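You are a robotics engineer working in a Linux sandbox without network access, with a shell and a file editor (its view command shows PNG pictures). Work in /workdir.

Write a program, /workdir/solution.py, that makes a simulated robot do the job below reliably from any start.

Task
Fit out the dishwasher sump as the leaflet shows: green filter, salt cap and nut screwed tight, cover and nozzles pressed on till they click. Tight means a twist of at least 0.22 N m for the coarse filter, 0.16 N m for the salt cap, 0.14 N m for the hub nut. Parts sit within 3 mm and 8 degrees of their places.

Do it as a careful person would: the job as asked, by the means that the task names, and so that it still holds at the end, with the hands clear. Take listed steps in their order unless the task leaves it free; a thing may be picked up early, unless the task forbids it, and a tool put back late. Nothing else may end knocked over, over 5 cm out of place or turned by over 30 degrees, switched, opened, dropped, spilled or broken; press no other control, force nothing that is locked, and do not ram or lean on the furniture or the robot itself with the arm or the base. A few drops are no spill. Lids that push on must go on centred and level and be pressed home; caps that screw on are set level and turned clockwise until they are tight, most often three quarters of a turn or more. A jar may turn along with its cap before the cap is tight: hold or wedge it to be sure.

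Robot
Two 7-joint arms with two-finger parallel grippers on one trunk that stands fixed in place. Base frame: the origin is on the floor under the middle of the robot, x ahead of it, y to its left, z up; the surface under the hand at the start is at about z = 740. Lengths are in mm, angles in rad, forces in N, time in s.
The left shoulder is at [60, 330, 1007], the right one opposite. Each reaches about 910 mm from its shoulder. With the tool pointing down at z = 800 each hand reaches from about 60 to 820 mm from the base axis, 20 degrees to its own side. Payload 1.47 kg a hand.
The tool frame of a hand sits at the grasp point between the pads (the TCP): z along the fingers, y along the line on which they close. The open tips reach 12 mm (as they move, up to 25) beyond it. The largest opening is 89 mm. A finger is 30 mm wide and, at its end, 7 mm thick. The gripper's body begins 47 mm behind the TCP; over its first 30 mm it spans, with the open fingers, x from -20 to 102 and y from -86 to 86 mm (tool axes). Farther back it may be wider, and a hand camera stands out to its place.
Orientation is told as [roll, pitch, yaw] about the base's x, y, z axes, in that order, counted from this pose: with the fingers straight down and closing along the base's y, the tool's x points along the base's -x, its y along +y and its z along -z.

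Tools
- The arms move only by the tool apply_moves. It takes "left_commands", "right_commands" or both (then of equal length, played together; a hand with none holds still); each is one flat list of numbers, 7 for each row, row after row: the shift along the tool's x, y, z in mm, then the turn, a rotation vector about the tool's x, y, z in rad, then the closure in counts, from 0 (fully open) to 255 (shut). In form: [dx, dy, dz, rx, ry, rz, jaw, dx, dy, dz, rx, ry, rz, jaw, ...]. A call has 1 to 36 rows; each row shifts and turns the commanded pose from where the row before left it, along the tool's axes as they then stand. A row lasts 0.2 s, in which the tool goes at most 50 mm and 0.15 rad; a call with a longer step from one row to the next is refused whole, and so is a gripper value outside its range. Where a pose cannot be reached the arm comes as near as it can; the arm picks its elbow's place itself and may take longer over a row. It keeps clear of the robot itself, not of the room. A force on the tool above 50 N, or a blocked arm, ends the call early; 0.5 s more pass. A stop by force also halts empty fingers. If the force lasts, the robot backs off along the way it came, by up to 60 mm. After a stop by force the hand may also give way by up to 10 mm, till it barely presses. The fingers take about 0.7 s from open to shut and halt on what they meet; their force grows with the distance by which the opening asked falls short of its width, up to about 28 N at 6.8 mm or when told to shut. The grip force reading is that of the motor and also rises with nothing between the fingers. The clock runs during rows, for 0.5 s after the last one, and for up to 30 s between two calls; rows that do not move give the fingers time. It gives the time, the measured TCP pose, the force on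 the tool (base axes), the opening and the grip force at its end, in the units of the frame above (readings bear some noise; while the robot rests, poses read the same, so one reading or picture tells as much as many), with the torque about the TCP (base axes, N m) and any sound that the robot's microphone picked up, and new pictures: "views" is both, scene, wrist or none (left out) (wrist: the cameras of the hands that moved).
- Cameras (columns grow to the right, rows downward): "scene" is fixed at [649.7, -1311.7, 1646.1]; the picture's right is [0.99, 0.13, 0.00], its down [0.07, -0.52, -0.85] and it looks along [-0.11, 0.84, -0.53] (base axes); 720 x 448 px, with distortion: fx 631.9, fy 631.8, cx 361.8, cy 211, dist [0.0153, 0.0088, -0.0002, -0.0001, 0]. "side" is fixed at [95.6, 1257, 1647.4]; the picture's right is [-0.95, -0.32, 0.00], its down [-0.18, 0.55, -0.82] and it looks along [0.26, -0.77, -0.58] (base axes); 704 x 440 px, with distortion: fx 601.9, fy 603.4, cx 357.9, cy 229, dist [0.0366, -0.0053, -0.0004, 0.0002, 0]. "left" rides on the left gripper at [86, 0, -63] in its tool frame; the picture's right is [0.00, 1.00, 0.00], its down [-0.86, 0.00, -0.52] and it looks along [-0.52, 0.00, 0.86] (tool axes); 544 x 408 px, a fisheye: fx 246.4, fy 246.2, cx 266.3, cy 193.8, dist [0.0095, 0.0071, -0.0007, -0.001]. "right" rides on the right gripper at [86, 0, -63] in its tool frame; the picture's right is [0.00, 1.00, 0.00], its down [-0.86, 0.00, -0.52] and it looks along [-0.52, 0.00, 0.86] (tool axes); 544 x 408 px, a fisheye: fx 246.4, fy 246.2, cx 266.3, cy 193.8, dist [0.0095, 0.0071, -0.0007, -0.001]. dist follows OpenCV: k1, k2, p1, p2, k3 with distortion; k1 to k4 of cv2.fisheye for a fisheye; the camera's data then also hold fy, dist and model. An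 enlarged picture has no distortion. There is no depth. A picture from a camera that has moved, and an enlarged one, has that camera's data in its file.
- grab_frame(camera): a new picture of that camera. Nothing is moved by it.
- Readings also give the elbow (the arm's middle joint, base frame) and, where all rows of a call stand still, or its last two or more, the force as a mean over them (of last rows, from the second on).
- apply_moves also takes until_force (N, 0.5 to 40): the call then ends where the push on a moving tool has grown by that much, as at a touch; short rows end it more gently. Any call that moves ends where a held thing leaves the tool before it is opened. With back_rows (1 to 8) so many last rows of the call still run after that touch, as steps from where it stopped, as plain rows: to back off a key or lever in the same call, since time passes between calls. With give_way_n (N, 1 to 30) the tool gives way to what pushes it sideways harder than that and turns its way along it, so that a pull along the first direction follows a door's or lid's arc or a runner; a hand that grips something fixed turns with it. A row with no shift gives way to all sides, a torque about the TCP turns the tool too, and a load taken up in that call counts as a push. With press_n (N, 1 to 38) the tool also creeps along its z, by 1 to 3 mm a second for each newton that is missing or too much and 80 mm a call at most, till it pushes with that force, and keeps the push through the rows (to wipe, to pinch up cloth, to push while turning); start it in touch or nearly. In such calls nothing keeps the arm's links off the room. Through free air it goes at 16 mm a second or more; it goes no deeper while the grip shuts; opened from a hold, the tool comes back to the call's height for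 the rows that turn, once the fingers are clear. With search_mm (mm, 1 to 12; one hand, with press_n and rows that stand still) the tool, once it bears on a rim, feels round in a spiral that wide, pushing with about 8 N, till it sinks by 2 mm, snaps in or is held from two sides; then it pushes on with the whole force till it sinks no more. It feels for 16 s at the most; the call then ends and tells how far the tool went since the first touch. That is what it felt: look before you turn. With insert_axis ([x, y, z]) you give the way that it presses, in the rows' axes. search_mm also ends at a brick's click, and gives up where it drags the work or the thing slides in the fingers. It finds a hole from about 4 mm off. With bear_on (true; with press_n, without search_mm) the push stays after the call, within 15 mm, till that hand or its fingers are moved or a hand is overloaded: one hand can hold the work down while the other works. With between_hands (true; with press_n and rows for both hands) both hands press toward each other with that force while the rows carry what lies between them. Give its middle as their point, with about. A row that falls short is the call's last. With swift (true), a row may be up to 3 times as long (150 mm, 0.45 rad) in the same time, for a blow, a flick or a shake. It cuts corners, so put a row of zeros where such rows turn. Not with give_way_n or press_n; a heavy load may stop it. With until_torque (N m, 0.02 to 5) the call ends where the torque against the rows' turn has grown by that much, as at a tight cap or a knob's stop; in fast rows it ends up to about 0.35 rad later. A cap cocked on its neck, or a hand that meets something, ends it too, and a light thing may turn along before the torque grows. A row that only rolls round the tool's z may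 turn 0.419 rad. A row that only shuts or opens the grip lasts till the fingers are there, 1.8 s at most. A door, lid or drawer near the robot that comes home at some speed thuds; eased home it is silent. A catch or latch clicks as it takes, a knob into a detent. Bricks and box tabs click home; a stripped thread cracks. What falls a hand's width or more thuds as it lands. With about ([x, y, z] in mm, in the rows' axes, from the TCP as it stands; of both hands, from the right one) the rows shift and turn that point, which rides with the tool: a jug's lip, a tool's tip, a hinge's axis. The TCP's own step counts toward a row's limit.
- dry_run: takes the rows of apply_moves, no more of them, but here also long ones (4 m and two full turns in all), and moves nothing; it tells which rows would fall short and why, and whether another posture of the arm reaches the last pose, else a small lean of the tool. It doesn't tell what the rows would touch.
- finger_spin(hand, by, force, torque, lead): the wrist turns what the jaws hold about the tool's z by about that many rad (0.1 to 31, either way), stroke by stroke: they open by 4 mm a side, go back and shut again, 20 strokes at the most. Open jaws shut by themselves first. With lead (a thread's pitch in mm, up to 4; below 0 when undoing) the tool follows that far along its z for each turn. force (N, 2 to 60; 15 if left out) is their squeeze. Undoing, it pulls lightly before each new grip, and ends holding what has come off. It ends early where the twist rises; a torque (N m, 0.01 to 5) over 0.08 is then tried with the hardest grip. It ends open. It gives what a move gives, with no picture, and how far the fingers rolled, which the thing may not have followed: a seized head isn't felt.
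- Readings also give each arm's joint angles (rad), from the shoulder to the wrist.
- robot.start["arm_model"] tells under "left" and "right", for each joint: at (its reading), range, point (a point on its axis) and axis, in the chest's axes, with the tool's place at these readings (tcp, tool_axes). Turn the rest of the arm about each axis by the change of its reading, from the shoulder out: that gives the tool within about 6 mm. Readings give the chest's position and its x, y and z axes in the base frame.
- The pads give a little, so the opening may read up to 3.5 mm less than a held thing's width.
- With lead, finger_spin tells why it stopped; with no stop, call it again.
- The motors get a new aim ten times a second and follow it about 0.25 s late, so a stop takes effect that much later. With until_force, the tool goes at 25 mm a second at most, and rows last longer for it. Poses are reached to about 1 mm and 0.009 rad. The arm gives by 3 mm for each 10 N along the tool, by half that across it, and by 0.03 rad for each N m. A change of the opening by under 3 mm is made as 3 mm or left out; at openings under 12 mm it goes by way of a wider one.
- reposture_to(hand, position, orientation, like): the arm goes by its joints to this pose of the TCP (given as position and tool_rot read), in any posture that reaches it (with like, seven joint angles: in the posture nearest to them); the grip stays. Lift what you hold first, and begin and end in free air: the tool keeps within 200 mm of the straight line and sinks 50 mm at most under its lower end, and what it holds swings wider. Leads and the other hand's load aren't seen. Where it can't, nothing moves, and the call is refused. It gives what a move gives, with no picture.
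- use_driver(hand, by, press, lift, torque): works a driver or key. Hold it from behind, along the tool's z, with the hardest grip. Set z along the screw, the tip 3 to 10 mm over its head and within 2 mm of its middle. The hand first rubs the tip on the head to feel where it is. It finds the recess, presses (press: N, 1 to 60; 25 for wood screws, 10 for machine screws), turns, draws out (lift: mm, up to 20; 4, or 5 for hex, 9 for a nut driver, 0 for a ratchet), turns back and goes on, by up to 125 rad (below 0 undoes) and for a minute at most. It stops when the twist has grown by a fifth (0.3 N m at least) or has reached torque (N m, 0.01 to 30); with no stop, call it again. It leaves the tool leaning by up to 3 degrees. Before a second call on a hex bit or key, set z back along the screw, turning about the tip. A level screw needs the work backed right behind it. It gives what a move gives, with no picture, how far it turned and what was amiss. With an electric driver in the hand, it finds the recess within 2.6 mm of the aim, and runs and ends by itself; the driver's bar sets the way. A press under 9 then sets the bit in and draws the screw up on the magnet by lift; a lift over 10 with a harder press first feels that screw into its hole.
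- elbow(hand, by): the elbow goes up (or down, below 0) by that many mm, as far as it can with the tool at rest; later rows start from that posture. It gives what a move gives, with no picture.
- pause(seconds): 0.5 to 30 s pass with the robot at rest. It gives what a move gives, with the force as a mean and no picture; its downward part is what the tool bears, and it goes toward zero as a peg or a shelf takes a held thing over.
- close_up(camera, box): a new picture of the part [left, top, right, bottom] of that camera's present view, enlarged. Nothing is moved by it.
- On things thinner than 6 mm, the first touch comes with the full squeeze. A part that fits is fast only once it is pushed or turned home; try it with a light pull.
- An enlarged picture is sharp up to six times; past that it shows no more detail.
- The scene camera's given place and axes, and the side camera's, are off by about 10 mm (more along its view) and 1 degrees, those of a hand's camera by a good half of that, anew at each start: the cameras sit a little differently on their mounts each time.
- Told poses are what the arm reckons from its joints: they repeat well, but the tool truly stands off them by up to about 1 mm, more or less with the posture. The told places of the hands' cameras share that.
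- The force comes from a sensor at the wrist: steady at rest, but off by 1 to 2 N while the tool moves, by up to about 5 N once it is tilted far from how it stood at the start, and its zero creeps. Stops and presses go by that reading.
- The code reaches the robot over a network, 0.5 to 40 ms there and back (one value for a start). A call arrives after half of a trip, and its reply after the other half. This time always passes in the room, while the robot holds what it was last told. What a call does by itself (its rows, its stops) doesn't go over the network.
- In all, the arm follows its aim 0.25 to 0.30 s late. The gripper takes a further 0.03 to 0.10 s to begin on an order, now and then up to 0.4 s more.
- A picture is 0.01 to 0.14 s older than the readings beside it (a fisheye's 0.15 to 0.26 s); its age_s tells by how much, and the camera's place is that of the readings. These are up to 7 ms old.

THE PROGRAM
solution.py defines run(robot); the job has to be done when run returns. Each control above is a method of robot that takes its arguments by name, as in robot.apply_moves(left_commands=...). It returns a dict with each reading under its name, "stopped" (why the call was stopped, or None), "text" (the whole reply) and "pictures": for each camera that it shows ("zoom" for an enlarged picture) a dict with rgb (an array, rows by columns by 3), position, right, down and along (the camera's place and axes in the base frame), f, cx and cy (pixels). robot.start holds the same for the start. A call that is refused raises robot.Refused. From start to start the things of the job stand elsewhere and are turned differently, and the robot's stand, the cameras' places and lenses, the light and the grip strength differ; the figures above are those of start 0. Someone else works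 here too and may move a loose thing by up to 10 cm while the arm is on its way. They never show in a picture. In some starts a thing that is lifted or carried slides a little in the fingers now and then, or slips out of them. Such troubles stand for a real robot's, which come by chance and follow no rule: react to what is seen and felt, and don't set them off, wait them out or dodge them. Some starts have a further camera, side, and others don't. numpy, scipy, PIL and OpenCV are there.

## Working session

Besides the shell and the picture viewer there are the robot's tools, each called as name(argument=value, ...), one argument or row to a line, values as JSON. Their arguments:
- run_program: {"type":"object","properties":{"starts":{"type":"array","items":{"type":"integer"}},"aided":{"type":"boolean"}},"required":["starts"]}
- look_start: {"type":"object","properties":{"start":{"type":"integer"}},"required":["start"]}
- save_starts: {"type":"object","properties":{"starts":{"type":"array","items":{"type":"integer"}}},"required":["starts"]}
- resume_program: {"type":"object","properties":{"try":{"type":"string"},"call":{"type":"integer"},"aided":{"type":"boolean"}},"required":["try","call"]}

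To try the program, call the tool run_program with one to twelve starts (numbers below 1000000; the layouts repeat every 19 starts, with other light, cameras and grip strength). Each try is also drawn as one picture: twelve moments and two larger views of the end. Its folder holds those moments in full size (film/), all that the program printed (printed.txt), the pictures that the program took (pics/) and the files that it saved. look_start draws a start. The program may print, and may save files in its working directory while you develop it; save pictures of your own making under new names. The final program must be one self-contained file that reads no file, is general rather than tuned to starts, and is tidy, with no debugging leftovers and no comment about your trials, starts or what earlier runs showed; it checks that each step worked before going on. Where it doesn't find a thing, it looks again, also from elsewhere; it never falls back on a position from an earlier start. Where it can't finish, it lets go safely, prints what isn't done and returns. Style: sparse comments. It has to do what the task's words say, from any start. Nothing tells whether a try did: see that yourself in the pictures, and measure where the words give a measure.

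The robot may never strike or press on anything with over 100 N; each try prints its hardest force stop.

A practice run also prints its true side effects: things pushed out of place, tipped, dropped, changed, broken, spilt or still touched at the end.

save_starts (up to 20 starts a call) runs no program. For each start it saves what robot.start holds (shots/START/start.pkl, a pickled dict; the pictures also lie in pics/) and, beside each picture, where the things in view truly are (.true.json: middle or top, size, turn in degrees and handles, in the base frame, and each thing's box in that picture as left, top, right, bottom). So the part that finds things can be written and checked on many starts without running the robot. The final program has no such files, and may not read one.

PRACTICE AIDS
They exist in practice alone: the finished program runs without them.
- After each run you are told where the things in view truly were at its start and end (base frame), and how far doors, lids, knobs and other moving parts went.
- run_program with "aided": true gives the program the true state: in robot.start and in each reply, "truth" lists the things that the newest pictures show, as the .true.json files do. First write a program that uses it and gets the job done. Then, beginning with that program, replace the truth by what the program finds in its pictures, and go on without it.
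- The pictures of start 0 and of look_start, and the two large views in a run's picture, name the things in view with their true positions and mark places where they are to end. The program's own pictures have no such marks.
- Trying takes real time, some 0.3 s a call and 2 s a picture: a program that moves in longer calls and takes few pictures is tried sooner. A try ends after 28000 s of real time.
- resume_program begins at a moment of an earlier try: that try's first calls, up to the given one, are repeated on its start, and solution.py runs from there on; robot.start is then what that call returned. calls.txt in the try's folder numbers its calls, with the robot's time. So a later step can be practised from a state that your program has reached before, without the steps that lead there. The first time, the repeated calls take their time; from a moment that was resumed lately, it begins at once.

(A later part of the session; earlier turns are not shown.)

```bash
cd /workdir; cat src/d_arm*
```

```text
# ---------------------------------------------------------------- arms, grippers and their cameras

OPEN, PAD, STANDOFF = 88.7, 15.0, 30.0


class Setback(Exception):
    """A step that went wrong and may be tried again."""


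def reach(width):
    """How far the fingertips stand beyond the TCP."""
    return float(np.interp(width, [0, 8, 19, 33, 47, 61, 75, OPEN], [24, 24.6, 25, 24.6, 23.1, 20.4, 17.1, 12]))


def gripper_boxes(width):
    """(low corner, high corner) of the boxes that make up a gripper, fingers first, in the tool frame."""
    tip, inner = reach(width), width / 2
    knuckle = float(np.interp(width, [0, 18, 47, OPEN], [54, 62, 75, 88]))
    side = [((-PAD, inner, tip - 12), (PAD, inner + 7, tip)),
            ((-PAD, inner, tip - 46), (PAD, inner + 13, tip - 12)),
            ((-PAD, inner + 3, tip - 62), (PAD, inner + 30, tip - 42)),
            ((-9, inner + 3, tip - 100), (9, knuckle, tip - 52))]
    fingers = [box for (x0, y0, z0), (x1, y1, z1) in side
               for box in (((x0, y0, z0), (x1, y1, z1)), ((x0, -y1, z0), (x1, -y0, z1)))]
    return np.array(fingers + [((-22, -53, -75), (29, 53, -44)), ((-38, -53, -160), (38, 53, -75)),
                               ((-59, -30, -120), (-30, 30, -78)), ((70, -18, -100), (112, 18, -45)),
                               ((30, -12, -132), (90, 12, -90))], float)


@functools.lru_cache(None)
def gripper_points(width):
    """Points over the faces of a gripper: a fine net on its fingers, and a coarse one on the rest."""
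    def net(boxes, step):
        points = []
        for low, high in boxes:
            grid = np.stack(np.meshgrid(*(np.linspace(a, b, int((b - a) / step) + 2) for a, b in zip(low, high))), -1)
            points.append(grid[((grid == low) | (grid == high)).any(-1)])
        return np.concatenate(points)

    boxes = gripper_boxes(width)
    return net(boxes[:4], 3), net(boxes[4:], 10)


def tool_down(yaw, lean=0.0):
    return turn(yaw * Z) @ turn(lean * Y) @ DOWN


def finger_shape(width, margin=1.5):
    return Shape([block((low + high)[:2] / 2, (high - low)[:2] + 2 * margin, low[2], high[2] + margin)
                  for low, high in gripper_boxes(width)[:10]], step=50)


class Chain:
    """An arm's kinematics, for many postures at a time."""

    def __init__(self, model, chest):
        self.at, (self.low, self.high) = np.array(model["at"]), np.array(model["range"]).T
        self.axes, self.points = unit(np.array(model["axis"]) @ chest.R.T), chest(model["point"])
        self.tool = chest @ Pose(model["tcp"], Rotation.from_matrix(np.array(model["tool_axes"]).T).as_matrix())
        self.sense = np.sign(self.axes[0, 2])
        self.crosses = [np.cross(np.eye(3), axis) for axis in self.axes]

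    def forward(self, q):
        R, t = np.tile(np.eye(3), (len(q), 1, 1)), np.zeros((len(q), 3))
        points, axes = np.zeros((2, len(q), 7, 3))
        turns = (q - self.at)[:, :, None, None]
        for i, K in enumerate(self.crosses):
            points[:, i], axes[:, i] = R @ self.points[i] + t, R @ self.axes[i]
            R = R @ (np.eye(3) + np.sin(turns[:, i]) * K + (1 - np.cos(turns[:, i])) * (K @ K))
            t = points[:, i] - R @ self.points[i]
        return R @ self.tool.p + t, R @ self.tool.R, points, axes

    def solve(self, places, turns, q, swivel=0.05):
        """Postures near q for these tool poses; NaN where there is none."""
        q, live = np.array(q, float), np.flatnonzero(~np.isnan(q).any(1))
        ease = np.array([1, 1, swivel, 1, 1, 1, 1])
        for _ in range(24):
            if not len(live):
                break
            p, R, points, axes = self.forward(q[live])
            error = np.c_[(places[live] - p) / 300, Rotation.from_matrix(turns[live] @ R.transpose(0, 2, 1)).as_rotvec()]
            J = np.concatenate([np.cross(axes, p[:, None] - points) / 300, axes], 2) * ease[:, None]
            step = (J @ np.linalg.solve(J.transpose(0, 2, 1) @ J + 1e-4 * np.eye(6), error[..., None]))[..., 0] * ease
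            q[live] += step / np.maximum(1, np.abs(step).max(1, keepdims=True) / 0.5)
            live = live[np.abs(error).max(1) > 2e-3]
        q[live] = np.nan
        return q

    def near(self, poses, q):
        places, turns = np.array([pose.p for pose in poses]), np.array([pose.R for pose in poses])
        return self.solve(places, turns, np.broadcast_to(q, (len(poses), 7)))

    def stops(self, start, goal, depth=3):
        """Postures by way of which the joints go to the goal while the tool keeps near a straight line."""
        places, turns = self.forward(np.linspace(start, goal, 9))[:2]
        straight = np.linspace(places[0], places[-1], 9)
        if depth and (np.linalg.norm(places - straight, axis=1).max() > 70 or (straight - places)[:, 2].max() > 20):
            middle = self.near([Pose(straight[4], turns[4])], (start + goal) / 2)
            if self.slack(middle)[0] > 0.05:
                return self.stops(start, middle[0], depth - 1) + self.stops(middle[0], goal, depth - 1)
        return [goal]

    def limbs(self, q):
        """Points along the middle of the arm, from the elbow to the gripper."""
        places, turns, points, _ = self.forward(q)
        forearm = np.linspace(points[:, 3], points[:, 5], 6, axis=1)
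        return np.concatenate([forearm, np.stack([points[:, 6] - 90 * turns[:, :, 2], points[:, 6],
                                                  places - 80 * turns[:, :, 2]], 1)], 1)

    def slack(self, q):
        """The least room to a joint limit, a stretched elbow or a straight wrist, in rad."""
        room = np.minimum(q - self.low, self.high - q).min(1)
        return np.nan_to_num(np.min([room, q[:, 3] - 0.62, q[:, 5]], 0), nan=-1)

    def postures(self, poses, margin=0.12):
        """A roomy posture for each tool pose, with the elbow up if that will do; NaN where there is none."""
        places, turns = np.array([pose.p for pose in poses]), np.array([pose.R for pose in poses])
        wrists = places - 230 * turns[:, :, 2] - self.points[0]
        found, best = np.full((len(poses), 7), np.nan), np.full(len(poses), margin)
        for swivel, roll in itertools.product((0.0, 0.5, -0.5, 1.0, -1.0), (0.0, 1.7, -1.7)):
            todo = np.flatnonzero((best < 0.3) & (np.linalg.norm(wrists, axis=1) < 730))
            if not len(todo):
                break
            q = np.tile([0, 0.6, swivel, 1.9, roll, 1.2, 0], (len(todo), 1))
            q[:, 0] = self.sense * np.arctan2(wrists[todo, 1], wrists[todo, 0]) - swivel
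            M = self.forward(q)[1].transpose(0, 2, 1) @ turns[todo]
            q[:, 6] = self.sense * np.arctan2(M[:, 1, 0] - M[:, 0, 1], M[:, 0, 0] + M[:, 1, 1])
            q = wrap(self.solve(places[todo], turns[todo], q))
            slack = self.slack(q)
            better = slack > best[todo] + 0.1 * abs(swivel)
            found[todo[better]], best[todo[better]] = q[better], slack[better]
        return found


class Lens:
    """Where a hand's camera is told to sit, and where it was found to sit."""

    def __init__(self, picture, tool):
        self.told = Pose((86.0, 0.0, -63.4), tool.R.T @ axes_of(picture))
        self.mount = self.told
        self.f, self.centre = picture["f"], np.array([picture["cx"], picture["cy"]])
        self.size = np.array(picture["rgb"].shape[1::-1])

    def box(self, points):
        """The part of the fisheye picture that holds these points of the tool frame."""
        q = self.mount.local(points)
        pixels = self.centre + self.f * unit(q[:, :2]) * np.arctan2(np.hypot(q[:, 0], q[:, 1]), q[:, 2])[:, None]
        middle = (pixels.min(0) + pixels.max(0)) / 2
        half = np.clip(np.ptp(pixels, axis=0).max() / 2, 42, 140)
        middle = np.clip(middle, half, self.size - 1 - half)
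        return [int(v) for v in (*(middle - half), *(middle + half))]


def axes_of(picture):
    return Rotation.from_matrix(np.c_[picture["right"], picture["down"], picture["along"]]).as_matrix()


class Hand:
    def __init__(self, robot, side, readings):
        self.robot, self.side, self.readings = robot, side, readings
        chest = Pose(readings["chest position"], np.array(readings["chest axes"]).T)
        self.chain = Chain(robot.start["arm_model"][side], chest)
        self.shoulder = self.chain.points[0]
        self.outward = np.sign(self.shoulder[1])
        self.home = Pose((250, 520 * self.outward, 1060), tool_down(1.2 * self.outward))
        self.offset = np.zeros(3)
        self.lens = Lens(robot.start["pictures"][side], self.pose)
        self.aim, self.jaw = self.pose, 0
        self.load, self.hold, self.clicks = None, None, 0

    def reading(self, name):
        return np.array(self.readings[f"{self.side}_{name}"], float)

    @property
    def pose(self):
        turned = Rotation.from_euler("xyz", self.reading("tool_rot")).as_matrix()
        return Pose(self.reading("position") + self.offset, turned @ DOWN)

    @property
    def width(self):
        return float(self.reading("gripper_width"))

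    @property
    def joints(self):
        return self.reading("joint angles")

    @property
    def push(self):
        return self.reading("ft_force")[2]

    @property
    def twist(self):
        return self.reading("torque")[2]

    @property
    def carried(self):
        return self.pose @ self.hold.tool.inv()

    def postures(self, poses):
        """Postures for these tool poses, near the present one where that leaves room."""
        near = self.chain.near(poses, self.joints)
        poor = np.flatnonzero((self.chain.slack(near) < 0.35) | (np.nan_to_num(np.abs(near - self.joints)).max(1) > 1.0))
        if len(poor):
            near[poor] = self.chain.postures([poses[k] for k in poor])
        return near

    def raised(self, pose, level):
        """The pose lifted to this level, and drawn in as far as the arm's length asks."""
        if level <= pose.p[2]:
            return pose
        pose = pose + (level - pose.p[2]) * Z
        wrist = pose.p - 230 * pose.axis - self.shoulder
        excess = norm(wrist[:2]) - np.sqrt(max(700 ** 2 - wrist[2] ** 2, 0))
        return pose + -max(excess, 0) * unit(wrist * [1, 1, 0])

    def call(self, control, aim, **arguments):
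        try:
            reply = getattr(self.robot, control)(**arguments)
        except self.robot.Refused as refusal:
            raise Setback(f"the robot refused a move ({refusal})")
        self.readings.update(reply)
        self.clicks += sum("heard" in text and ("snap" in text or "click" in text) for text in reply["text"].splitlines())
        now = self.pose
        kept = aim and not reply["stopped"] and norm(aim.p - now.p) < 2.5 and norm(turn_of(aim.R @ now.R.T)) < 0.03
        self.aim = aim if kept else now
        if self.load and abs(self.width - self.hold.width) > 2.5:
            self.load.lost = True
            raise Setback(f"the {self.load.kind.name} slipped from the fingers")
        return reply["stopped"]

    def play(self, path, **options):
        """Runs the tool through these poses, one row each, and tells why it stopped early, if it did."""
        for first in range(0, len(path), 36):
            poses, rows = path[first:first + 36], []
            for before, after in zip([self.aim] + poses, poses):
                rows += [*before.local(after.p), *turn_of(before.R.T @ after.R), self.jaw]
            options[f"{self.side}_commands"] = [float(v) for v in rows]
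            stopped = self.call("apply_moves", None if "press_n" in options else poses[-1], **options)
            if stopped or self.aim is not poses[-1]:
                return stopped

    def move(self, goal, pace=45.0, **options):
        return self.play(line(self.aim, goal, pace), **options)

    def go(self, *poses, pace=45.0):
        """Moves through free air, and makes sure that it got there."""
        path = [step for start, goal in zip((self.aim,) + poses, poses) for step in line(start, goal, pace)]
        if self.play(path):
            raise Setback(f"the {self.side} hand was stopped on its way")
        if norm(self.pose.p - poses[-1].p) > 2.5:
            self.move(poses[-1], pace)
        if norm(self.pose.p - poses[-1].p) > 8:
            raise Setback(f"the {self.side} hand fell short of its goal")

    def steer(self, goal, drop):
        """One short step down that also takes out half of the sideways error."""
        error = (goal.p - self.pose.p) * [1, 1, 0]
        aim = self.aim + (0.5 * error * (np.abs(error) > 0.15) - drop * Z)
        self.play([aim])
        self.aim = aim

    def press(self, force, rows=5, shift=0 * Z, **options):
        """Pushes straight down with this reading of the force, while the rows shift the tool."""
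        return self.play([self.aim + shift * (k + 1) / rows for k in range(rows)], press_n=float(np.clip(force, 1, 38)),
                         insert_axis=(-self.aim.R[2]).tolist(), **options)

    def ease_off(self, bare):
        """Rises till the tool barely presses; `bare` is the upward force read in free air."""
        for _ in range(6):
            if self.push - bare < 2:
                break
            self.move(self.aim + max(1.0, 0.2 * (self.push - bare)) * Z)
        self.aim = self.pose

    def set_jaws(self, width):
        jaw = int(np.clip(round((OPEN - width) / 0.349), 0, 255))
        if jaw != self.jaw:
            self.jaw = jaw
            self.play([self.aim])

    def rest(self, seconds=0.6):
        self.call("pause", self.aim, seconds=seconds)

    def glide(self, goal, joints):
        stops = self.chain.stops(self.joints, joints)
        poses = [Pose(p, R) for p, R in zip(*self.chain.forward(np.array(stops))[:2])][:-1] + [goal]
        for pose, like in zip(poses, stops):
            orientation = Rotation.from_matrix(pose.R @ DOWN.T).as_euler("xyz")
            if self.call("reposture_to", pose, hand=self.side, position=(pose.p - self.offset).tolist(),
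                         orientation=orientation.tolist(), like=like.tolist()):
                raise Setback(f"the {self.side} arm was stopped on its way")

    def look(self, centre, radius, blinds=()):
        """An enlarged picture of a ball in the room."""
        ball = centre + circle(0 * Z, radius, radius)[0] @ swing(Z, centre - self.pose(self.lens.mount.p)).T
        picture = self.robot.close_up(camera=self.side, box=self.lens.box(self.pose.local(ball)))["pictures"]["zoom"]
        tool = Pose(self.pose.p, axes_of(picture) @ self.lens.told.R.T)
        return View(picture, tool, self.lens, [(finger_shape(self.width), tool), *blinds])


def line(start, goal, pace):
    twist = turn_of(start.R.T @ goal.R)
    n = max(1, int(np.ceil(max(norm(goal.p - start.p) / pace, norm(twist) / 0.14))))
    return [Pose(start.p + (goal.p - start.p) * k / n, start.R @ turn(twist * k / n)) for k in range(1, n)] + [goal]
```

```bash
cd /workdir; cat src/g_job*
```

```text
# ---------------------------------------------------------------- the job

class Job(Cell):
    def seats(self, part):
        """The poses in which a part can be set on its place, and the thing that it then rides on."""
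        kind, sump = part.kind, self.the(SUMP)
        if kind in NOZZLES:
            arm = self.the(SPRAY_ARM)
            used = [thing.place.p[0] for thing in self.things if thing.base is arm]
            free = [x for x in NOZZLES[kind] if all(abs(x - other) > 10 for other in used)]
            return [pose for x in free[:2] if abs(x) == abs(free[0]) for pose in turns_of(kind, arm.pose @ Pose((x, 0, 7)))], arm
        pitch, turns = kind.thread[:2] if kind.thread else (0, 0)
        return turns_of(kind, (sump.pose @ Pose(kind.seat) + pitch * turns * Z).spun(TAU * turns)), sump

    def setting(self, hand, terrain, part, hold, limit=np.inf):
        """The best stance in which the hand sets a part on its place."""
        stances = []
        for seat in self.seats(part)[0]:
            lead = STANDOFF * Z - 65 * unit((seat @ hold.tool).axis * [1, 1, 0]) if part.kind in NOZZLES else STANDOFF * Z
            stances.append(hold.on(seat, lead=lead))
        return self.choose(hand, terrain, stances, limit)

    def settings(self, terrain, part):
        """(hold, stance at the seat) for the holds with which either hand can fit the part, cheapest first."""
        found = [(hold, self.setting(hand, terrain, part, hold))
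                 for hand in self.hands for hold in upright_holds(part.kind, (0, 0.2, -0.2))]
        return sorted((each for each in found if each[1]), key=lambda each: each[1].cost)

    def grasp(self, terrain, kind, pose, settings):
        """The best grasp from which a part at this pose goes straight to its place, or None."""
        if angle(pose.axis, Z) > 0.7 and kind not in NOZZLES:
            return None
        best, lead = None, 20 * (Z if lies(pose) else pose.axis)
        for hold, setting in settings:
            stances = [hold.on(each, setting.cost - hold.cost, lead) for each in turns_of(kind, pose)]
            best = self.choose(setting.hand, terrain, stances, best.cost if best else np.inf) or best
        return best

    def clearings(self, terrain, kind, shoulders, near):
        """Flat, free points of the table and the boards that these shoulders reach with ease, the best first."""
        plain, found = terrain.plain[::CELL, ::CELL], []
        for floor in (TABLE, TABLE + BOARD):
            room = CELL * ndimage.distance_transform_edt(self.table & (np.abs(plain - floor) < 1.5)) - min(kind.shape.radius, 50)
            for cell in 10 * np.argwhere(room[::10, ::10] > 10):
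                point = np.array([*(CORNER + CELL * cell), floor])
                strain = sum(max(0, abs(norm((point - shoulder)[:2]) - 460) - 140) for shoulder in shoulders)
                found.append((strain / 25 - min(room[tuple(cell)], 55) / 12 + norm(point - near) / 400, point))
        points = []
        for _, point in sorted(found, key=lambda each: each[0]):
            if all(norm(point - other) > 45 for other in points):
                points.append(point)
            if len(points) == 8:
                break
        return points

    def releases(self, hand, terrain, kind, hold, points):
        """The stances in which the hand can put a held part down at these points, cheapest first."""
        stances, lands = [], landing(kind, hold)
        for (rank, point), yaw in itertools.product(enumerate(points), np.arange(12) * TAU / 12) if lands else ():
            pose = Pose(point, turn(yaw * Z)) @ lands[1]
            under = pose(kind.shape.points)
            if terrain.height(under, 5).max() < point[2] + 2 and terrain.height(under).min() > point[2] - 2:
                stances.append(hold.on(pose + 1.0 * Z, lands[0] + 0.4 * rank, STANDOFF * Z))
        self.rate(hand, terrain, stances)
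        return sorted((stance for stance in stances if stance.cost < np.inf), key=lambda stance: stance.cost)

    def detour(self, terrain, part, settings):
        """A grasp and a release that leave the part where, and the way up, it can be taken for fitting."""
        kind, pose = part.kind, part.pose
        if part.tilt < 0.7 and kind not in NOZZLES:
            holds, poses, lead = upright_holds(kind, (0, 0.2, -0.2, 0.4, -0.4, 0.6, -0.6)), turns_of(kind, pose), 20 * pose.axis
        else:
            tilt = part.tilt if lies(pose) else np.pi * (part.tilt > 1)
            holds, poses, lead = lying_holds(kind, tilt) if kind.waist else [], turns_of(kind, pose, 4), 20 * Z
        landings = {hold: landing(kind, hold) for hold in holds}
        options = []
        for hand in self.hands:
            stances = [hold.on(each, landings[hold][0], lead) for hold in holds if landings[hold] for each in poses]
            for _ in range(3):
                grasp = self.choose(hand, terrain, [copy.copy(stance) for stance in stances])
                if grasp:
                    options.append(grasp)
                    stances = [stance for stance in stances if norm(turn_of(stance.hold.tool.R @ grasp.hold.tool.R.T)) > 0.1]
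        for grasp in sorted(options, key=lambda stance: stance.cost):
            points = self.clearings(terrain, kind, [grasp.hand.shoulder, settings[0][1].hand.shoulder], part.centre)
            for release in self.releases(grasp.hand, terrain, kind, grasp.hold, points)[:10]:
                tilt = min(kind.tilts, key=lambda tilt: abs(tilt - angle(release.part.axis, Z)))
                floor = float(terrain.height(release.part.p))
                rest = resting(kind.shape, tilt, bearing(release.part.axis), *release.part(kind.shape.centre)[:2], floor)
                rest = rest.spun(release.part.yaw - rest.yaw) if tilt == 0 else rest
                if tilt != kind.tilts[0] or self.grasp(terrain, kind, rest, settings):
                    return grasp, release
        raise Setback(f"no way was found to take the {kind.name}")

    def pick(self, part, grasp):
        hand, kind = grasp.hand, part.kind
        hand.set_jaws(grasp.width + grasp.gape)
        self.travel(hand, grasp.tool + (grasp.lead + 20 * Z), grasp.joints)
        if hand.play(line(hand.aim, grasp.tool + grasp.lead, 5) + line(grasp.tool + grasp.lead, grasp.tool, 4), until_force=6):
            raise Setback(f"the fingers met something beside the {kind.name}")
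        hand.rest()
        view = self.look(hand, part.centre, min(kind.shape.radius + 8, 90), part)
        pose, agreement = fit(kind.shape, part.pose, [view], (2,) + FINE, doubt((2, 2, 0.2), (0.005, 0.005, 0.03)))
        if agreement < SEEN:
            raise Setback(f"the {kind.name} is no longer where it was")
        error = (grasp.tool.p + pose(kind.shape.centre) - part.centre - hand.pose.p) * [1, 1, 0]
        if norm(error) > 0.8:
            hand.move(hand.aim + error)
        hand.set_jaws(0)
        if abs(hand.width - grasp.width + 1) > 3:
            raise Setback(f"the fingers did not close on the {kind.name}")
        held = hand.pose.inv() @ pose
        hand.load, hand.hold = part, Stance(held.inv(), hand.width, grasp.gape)
        part.put(pose)
        hand.go(hand.aim + grasp.lead, hand.aim + (grasp.lead + 15 * Z), pace=10)
        loose = (0.05, 0.7, 2) if lies(pose) else (1, 1, 0.3)
        self.check_grip(hand, loose, (0.05, 0.05, 0.05))

    def check_grip(self, hand, shift, twist):
        """Measures how the load sits in the fingers, given how far it may have moved along the tool's axes."""
        kind = hand.load.kind
        hand.rest()
        view = self.look(hand, hand.carried(kind.shape.centre), min(kind.shape.radius + 6, 90), hand.load)
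        guess = view.tool @ hand.hold.tool.inv()
        pose, agreement = fit(kind.shape, guess, [view], (2,) + FINE, doubt(shift, twist, view.tool.R))
        if agreement < SEEN:
            raise Setback(f"the {kind.name} has moved in the fingers")
        hand.hold.tool = pose.inv() @ view.tool

    def let_go(self, hand, base=None):
        part, pose = hand.load, hand.carried
        hand.load = None
        part.put(pose, base)
        hand.set_jaws(hand.hold.width + hand.hold.gape)
        hand.go(hand.aim + 30 * Z, pace=10)

    def put_down(self, hand, release):
        self.travel(hand, release.tool + release.lead, release.joints)
        bare = hand.push
        hand.move(release.tool + -2.5 * Z, 3, until_force=4)
        hand.ease_off(bare)
        self.let_go(hand)

    def take(self, part):
        """Gets the part into a hand that can fit it, by way of a free place if need be."""
        hand = self.nearest(part.centre)
        for _ in range(5):
            if part.lost or not self.study(hand, part):
                self.search(part)
            terrain = self.terrain(part)
            settings = self.settings(terrain, part)
            if not settings:
                raise Setback(f"the place of the {part.kind.name} is out of reach")
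            grasp, release = self.grasp(terrain, part.kind, part.pose, settings), None
            if not grasp:
                grasp, release = self.detour(terrain, part, settings)
            self.pick(part, grasp)
            if not release:
                return grasp.hand
            self.put_down(grasp.hand, release)
            hand = settings[0][1].hand
        raise Setback(f"the {part.kind.name} would not stay as it was put")

    def sight_sump(self, hand, point):
        sump = self.the(SUMP)
        view = self.look(hand, (point + sump.pose([0, 0, DECK])) / 2, 115, sump)
        pose, agreement = fit(SUMP.shape, sump.pose, [view], (2.5, 2) + FINE[:-2], doubt((3, 3, 0.4), (0.001, 0.001, 0.03)))
        if agreement < SEEN:
            sump.lost = True
            raise Setback("the sump is no longer where it was")
        sump.put(Pose(pose.p, turn(pose.yaw * Z)))

    def insert(self, hand):
        """Lowers the load onto its place on the sump and lets go."""
        part, kind, sump = hand.load, hand.load.kind, self.the(SUMP)
        setting = self.setting(hand, self.terrain(part), part, hand.hold)
        if not setting:
            raise Setback(f"the {kind.name} can't be fitted with this grip")
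        seat, entry = sump.pose.inv() @ setting.part, kind.entry - setting.part.p[2] + sump.pose(kind.seat)[2]
        self.travel(hand, setting.tool + (entry + 22) * Z, setting.joints)
        self.check_grip(hand, (0.3, 0.1, 2), (0.01, 0.05, 0.01))
        self.sight_sump(hand, setting.part.p)
        goal = sump.pose @ seat @ hand.hold.tool
        hand.go(goal + (entry + 7) * Z, pace=10)
        for _ in range(3):
            hand.steer(goal, 1.5)
        bare, clicks = hand.push, hand.clicks
        hand.move(hand.aim + (goal.p[2] - 2 - hand.aim.p[2]) * Z, 3, until_force=6)
        for force, options in ((10, {}), (10, {"search_mm": 5})):
            if hand.pose.p[2] - goal.p[2] > (8.5 if kind is COVER else 1.5):
                hand.press(bare + force, **options)
                hand.ease_off(bare)
        if kind is COVER and hand.pose.p[2] - goal.p[2] < 8.5:
            hand.press(bare + 20)
        hand.ease_off(bare)
        if hand.pose.p[2] - goal.p[2] > (8.5 if kind is COVER else 2.5):
            raise Setback(f"the {kind.name} did not go onto its place")
        self.let_go(hand, sump)
        part.put(sump.pose @ seat, sump)
        return hand.clicks > clicks

    def plug(self, hand):
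        """Slides the held nozzle into its socket, which gives way if it is met head on, and presses it in."""
        part, arm = hand.load, self.the(SPRAY_ARM)
        setting = self.setting(hand, self.terrain(part), part, hand.hold)
        if not setting:
            raise Setback(f"the {part.kind.name} can't be fitted with this grip")
        seat = arm.pose.inv() @ setting.part
        self.travel(hand, setting.tool + setting.lead, setting.joints)
        self.check_grip(hand, (1, 0.1, 0.3), (0.01, 0.03, 0.01))
        views = [self.look(hand, setting.part([0, 0, 9]), 50, arm)]
        self.sight_arm(views)
        hand.go(arm.pose @ seat @ hand.hold.tool + STANDOFF * Z, pace=20)
        hand.rest()
        views.append(self.look(hand, arm.pose(seat([0, 0, 9])), 28, arm))
        socket, agreement = fit(SOCKET, arm.pose @ seat, views, (2,) + FINE, doubt((3, 3, 0.7), 0.001))
        if agreement < SEEN:
            raise Setback("the socket was not seen")
        goal, outward = Pose(socket.p, (arm.pose @ seat).R) @ hand.hold.tool, unit((socket.p - arm.pose.p) * [1, 1, 0])
        hand.go(goal + (17 * Z - 4 * outward), pace=10)
        bare, clicks = hand.push, hand.clicks
        for _ in range(12):
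            hand.steer(goal + -4 * outward, 2)
            if hand.push - bare > 2.2:
                break
        touch = hand.pose.p[2]
        for _ in range(3):
            hand.aim = hand.pose
            hand.press(bare + 4, shift=2 * outward)
        hand.aim = hand.pose
        hand.press(bare + 8)
        if touch - hand.pose.p[2] < 2.5:
            raise Setback(f"the {part.kind.name} did not find its socket")
        hand.press(bare + 17)
        hand.ease_off(bare)
        pose = hand.carried
        arm.put(arm.pose.spun(wrap(bearing(pose.p - arm.pose.p) - bearing(outward))), arm.base)
        self.let_go(hand, arm)
        part.put(arm.pose @ seat, arm)
        return hand.clicks > clicks

    def sight_arm(self, views, span=0.2):
        """Finds how the spray arm has turned on its hub."""
        arm = self.the(SPRAY_ARM)
        fits = [fit(SPRAY_ARM.shape, arm.pose.spun(a), views, (3, 2) + FINE[:-2], doubt(0.6, (0.004, 0.004, 0.1)))
                for a in np.linspace(-span, span, 2 * int(span / 0.06) + 1)]
        pose, agreement = max(fits, key=lambda each: each[1])
        if agreement < SEEN:
            raise Setback("the spray arm was not seen")
        arm.put(Pose(pose.p, turn(pose.yaw * Z)), arm.base)

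    def sits(self, hand, part):
        """Looks whether a part sits where it is thought to; if it doesn't, it counts as loose again."""
        kind, base, radius = part.kind, part.base, part.kind.shape.radius
        view = self.visit(hand, part.centre, radius + 25, 145 + 1.1 * radius, lambda tool, ray: 0, part)
        spins = np.arange(0, TAU / kind.folds, 0.3) if kind is IMPELLER else [0]
        pose, agreement = max((fit(kind.shape, part.pose.spun(a), [view], (2,) + FINE, doubt((0.6, 0.6, 3), (0.05, 0.05, 0.2)))
                               for a in spins), key=lambda each: each[1])
        good = agreement > SEEN and norm(pose.p - part.pose.p) < 2.2 and angle(pose.axis, Z) < 0.08
        part.put(Pose(part.pose.p, turn(pose.yaw * Z)) if good else pose, base if good else None)
        return good

    def screw(self, part):
        """Turns a cap that sits on its thread clockwise, stroke by stroke, till it is tight."""
        kind, sump = part.kind, self.the(SUMP)
        pitch, turns, needed, given = kind.thread
        hold, terrain = upright_holds(kind, [0])[0], self.terrain(part)
        hold.gape, hold.cost = 52 if kind.folds else 12, 0
        strokes = []
        for hand in self.hands:
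            stances = [hold.on(part.pose.spun(-a), lead=STANDOFF * Z) for a in np.arange(48) * TAU / 48]
            free = [stance.crowding(terrain, [hand.shoulder]) < np.inf for stance in stances]
            self.rate(hand, terrain, stances)
            for k, stance in enumerate(stances):
                if stance.cost < np.inf:
                    run = next((n for n in range(48) if not free[(k + n) % 48]), 48) - 1
                    room = 2.85 - hand.chain.sense * stance.joints[6]
                    strokes.append((min(run * TAU / 48, room, 5.0), stance))
        if not strokes:
            raise Setback(f"the {kind.name} is out of reach")
        sweep, stance = max(strokes, key=lambda each: each[0] - 0.5 * each[1].cost)
        hand = stance.hand
        hand.set_jaws(hold.width + hold.gape)
        self.travel(hand, stance.tool + stance.lead, stance.joints)
        hand.rest()
        self.sight_sump(hand, part.pose.p)
        first, top = stance.part.yaw, part.pose.p[2]

        def grip_at(a):
            return Pose(part.pose.p, turn((first - a) * Z)) @ hold.tool

        if hand.move(grip_at(0), 4, until_force=6):
            raise Setback(f"the fingers met the {kind.name}")
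        turned = skip = done = 0.0
        for _ in range(int(TAU * (turns + 1) / min(sweep, 1.8)) + 3):
            now, skip = skip + done, (first - part.pose.yaw + 0.02) % np.pi - 0.02 if kind.folds else 0
            hand.go(*(grip_at(a) for a in np.linspace(now, skip, int(abs(now - skip) / 0.13) + 2)[1:]))
            hand.set_jaws(0)
            if abs(hand.width - hold.width + 1) > 3:
                raise Setback(f"the fingers did not close on the {kind.name}")
            bare, done, stopped = hand.twist, 0.0, None
            while not stopped and done < sweep - skip - 0.02:
                ahead = TAU * turns - 0.5 - turned - done
                by = min(sweep - skip - done, ahead if ahead > 0.05 else 1.0)
                before = hand.pose
                steps = np.linspace(0, by, int(by / (0.14 if ahead > 0.05 else 0.04)) + 2)[1:]
                stopped = hand.play([hand.aim.spun(a) + -pitch * a / TAU * Z for a in steps], until_torque=0.6 * needed)
                done += (turn_of(before.R.T @ hand.pose.R)[2]) % TAU if stopped else by
            for _ in range(12 if stopped else 0):
                if hand.twist - bare > given:
                    break
                hand.play([hand.aim.spun(a) for a in (0.008, 0.016, 0.024)])
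            strain = hand.twist
            hand.set_jaws(hold.width + hold.gape)
            turned += done
            drop = min(pitch * done / TAU, part.pose.p[2] - top + pitch * turns)
            part.put(part.pose.spun(-done) + -drop * Z, sump)
            if stopped and strain - hand.twist > 1.25 * needed:
                hand.go(hand.aim + 30 * Z, pace=10)
                part.put(Pose(sump.pose(kind.seat), part.pose.R), sump)
                return hand
        raise Setback(f"the {kind.name} did not get tight")

    def square(self, limit):
        """Turns the spray arm on its hub till it lies along the sump."""
        arm, sump = self.the(SPRAY_ARM), self.the(SUMP)
        for _ in range(5):
            hand = self.nearest(arm.centre)
            views = self.circle(hand, arm.centre, 165, 300, arm, sump)
            sump.put(fit(SUMP.shape, sump.pose, views, (2.5, 2) + FINE[:-2], doubt((3, 3, 0.4), (0.001, 0.001, 0.03)))[0])
            self.sight_arm(views, np.pi / 2)
            error = wrap(sump.pose.yaw - arm.pose.yaw, np.pi)
            if abs(error) < limit:
                return
            terrain = self.terrain(arm, *(thing for thing in self.things if thing.base is arm))
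            holds = [Stance(pinch(width, np.array([x, 0, 4]), tool_down(yaw), 0, 0), width, 14, (115 - abs(x)) / 40)
                     for x, width in ((115, 30.7), (-115, 30.7), (75, 36.7), (-75, 36.7)) for yaw in (0, np.pi)]
            options = [self.choose(each, terrain, [hold.on(arm.pose, lead=STANDOFF * Z) for hold in holds]) for each in self.hands]
            if not any(options):
                raise Setback("the spray arm is out of reach")
            grasp = min(filter(None, options), key=lambda stance: stance.cost)
            hand = grasp.hand
            hand.set_jaws(grasp.width + grasp.gape)
            self.travel(hand, grasp.tool + grasp.lead, grasp.joints)
            if hand.move(grasp.tool, 4, until_force=5):
                raise Setback("the fingers met the spray arm")
            hand.set_jaws(0)
            hand.play([grasp.tool.turned(turn(a * Z), arm.pose.p) for a in np.linspace(0, error, int(abs(error) / 0.03) + 2)[1:]])
            hand.set_jaws(grasp.width + grasp.gape)
            hand.go(hand.aim + STANDOFF * Z, pace=10)
            arm.put(arm.pose.spun(error), sump)
        raise Setback("the spray arm would not stay along the sump")

    def fit_part(self, part):
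        kind = part.kind
        if not part.base:
            if kind in NOZZLES and abs(wrap(self.the(SUMP).pose.yaw - self.the(SPRAY_ARM).pose.yaw, np.pi)) > 0.2:
                self.square(0.1)
            hand = next((hand for hand in self.hands if hand.load), None) or self.take(part)
            clicked = self.plug(hand) if kind in NOZZLES else self.insert(hand)
            if not self.sits(hand, part) or not clicked and (kind is COVER or kind in NOZZLES):
                raise Setback(f"the {kind.name} is not home")
        if kind.thread:
            if not self.sits(self.screw(part), part):
                raise Setback(f"the {kind.name} is not home")

    def recover(self):
        for hand in self.hands:
            if hand.load and hand.load.lost:
                hand.load.place, hand.load = hand.carried, None
            if hand.aim.p[2] < TABLE + 170:
                if not hand.load and hand.jaw == 255:
                    hand.set_jaws(hand.width + 10)
                hand.move(hand.aim + 35 * Z, 10)

    def persist(self, step, *arguments, attempts=6):
        for attempt in range(attempts):
            try:
                if attempt:
                    self.recover()
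                self.daring = 0.7 * attempt
                return step(*arguments)
            except Setback as setback:
                trouble = setback
                print(f"Setback: {setback}.")
        raise trouble

    def get_bearings(self):
        self.things, self.unknown = [], TABLE + 270
        for hand in self.hands:
            self.park(hand)
        atlas = self.survey()
        self.table = atlas.table()
        for kind in FIXTURES[:2]:
            self.things.append(Thing(kind, self.find_fixture(atlas, kind)))
        self.unknown = TABLE + 75
        for hand in self.hands:
            self.calibrate(hand)
        atlas = Atlas(atlas.views)
        for kind in FIXTURES[2:]:
            self.things.append(Thing(kind, self.find_fixture(atlas, kind)))
        self.find_parts(atlas)
        self.unknown = TABLE

    def do(self, kind):
        loose = [thing for thing in self.things if thing.kind is kind and not thing.base]
        self.persist(self.fit_part, min(loose, key=lambda thing: (thing.lost, norm(thing.centre - self.the(SUMP).centre))))


def run(robot):
    job, left = Job(robot), list(STEPS)
    try:
        job.persist(job.get_bearings, attempts=3)
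        while left:
            job.do(left[0])
            left.pop(0)
        job.persist(job.square, 0.012)
    except Setback as setback:
        print(f"Gave up: {setback}. Not done: {', '.join(kind.name for kind in left) or 'lining up the spray arm'}.")
    for hand in job.hands:
        job.park(hand)
```

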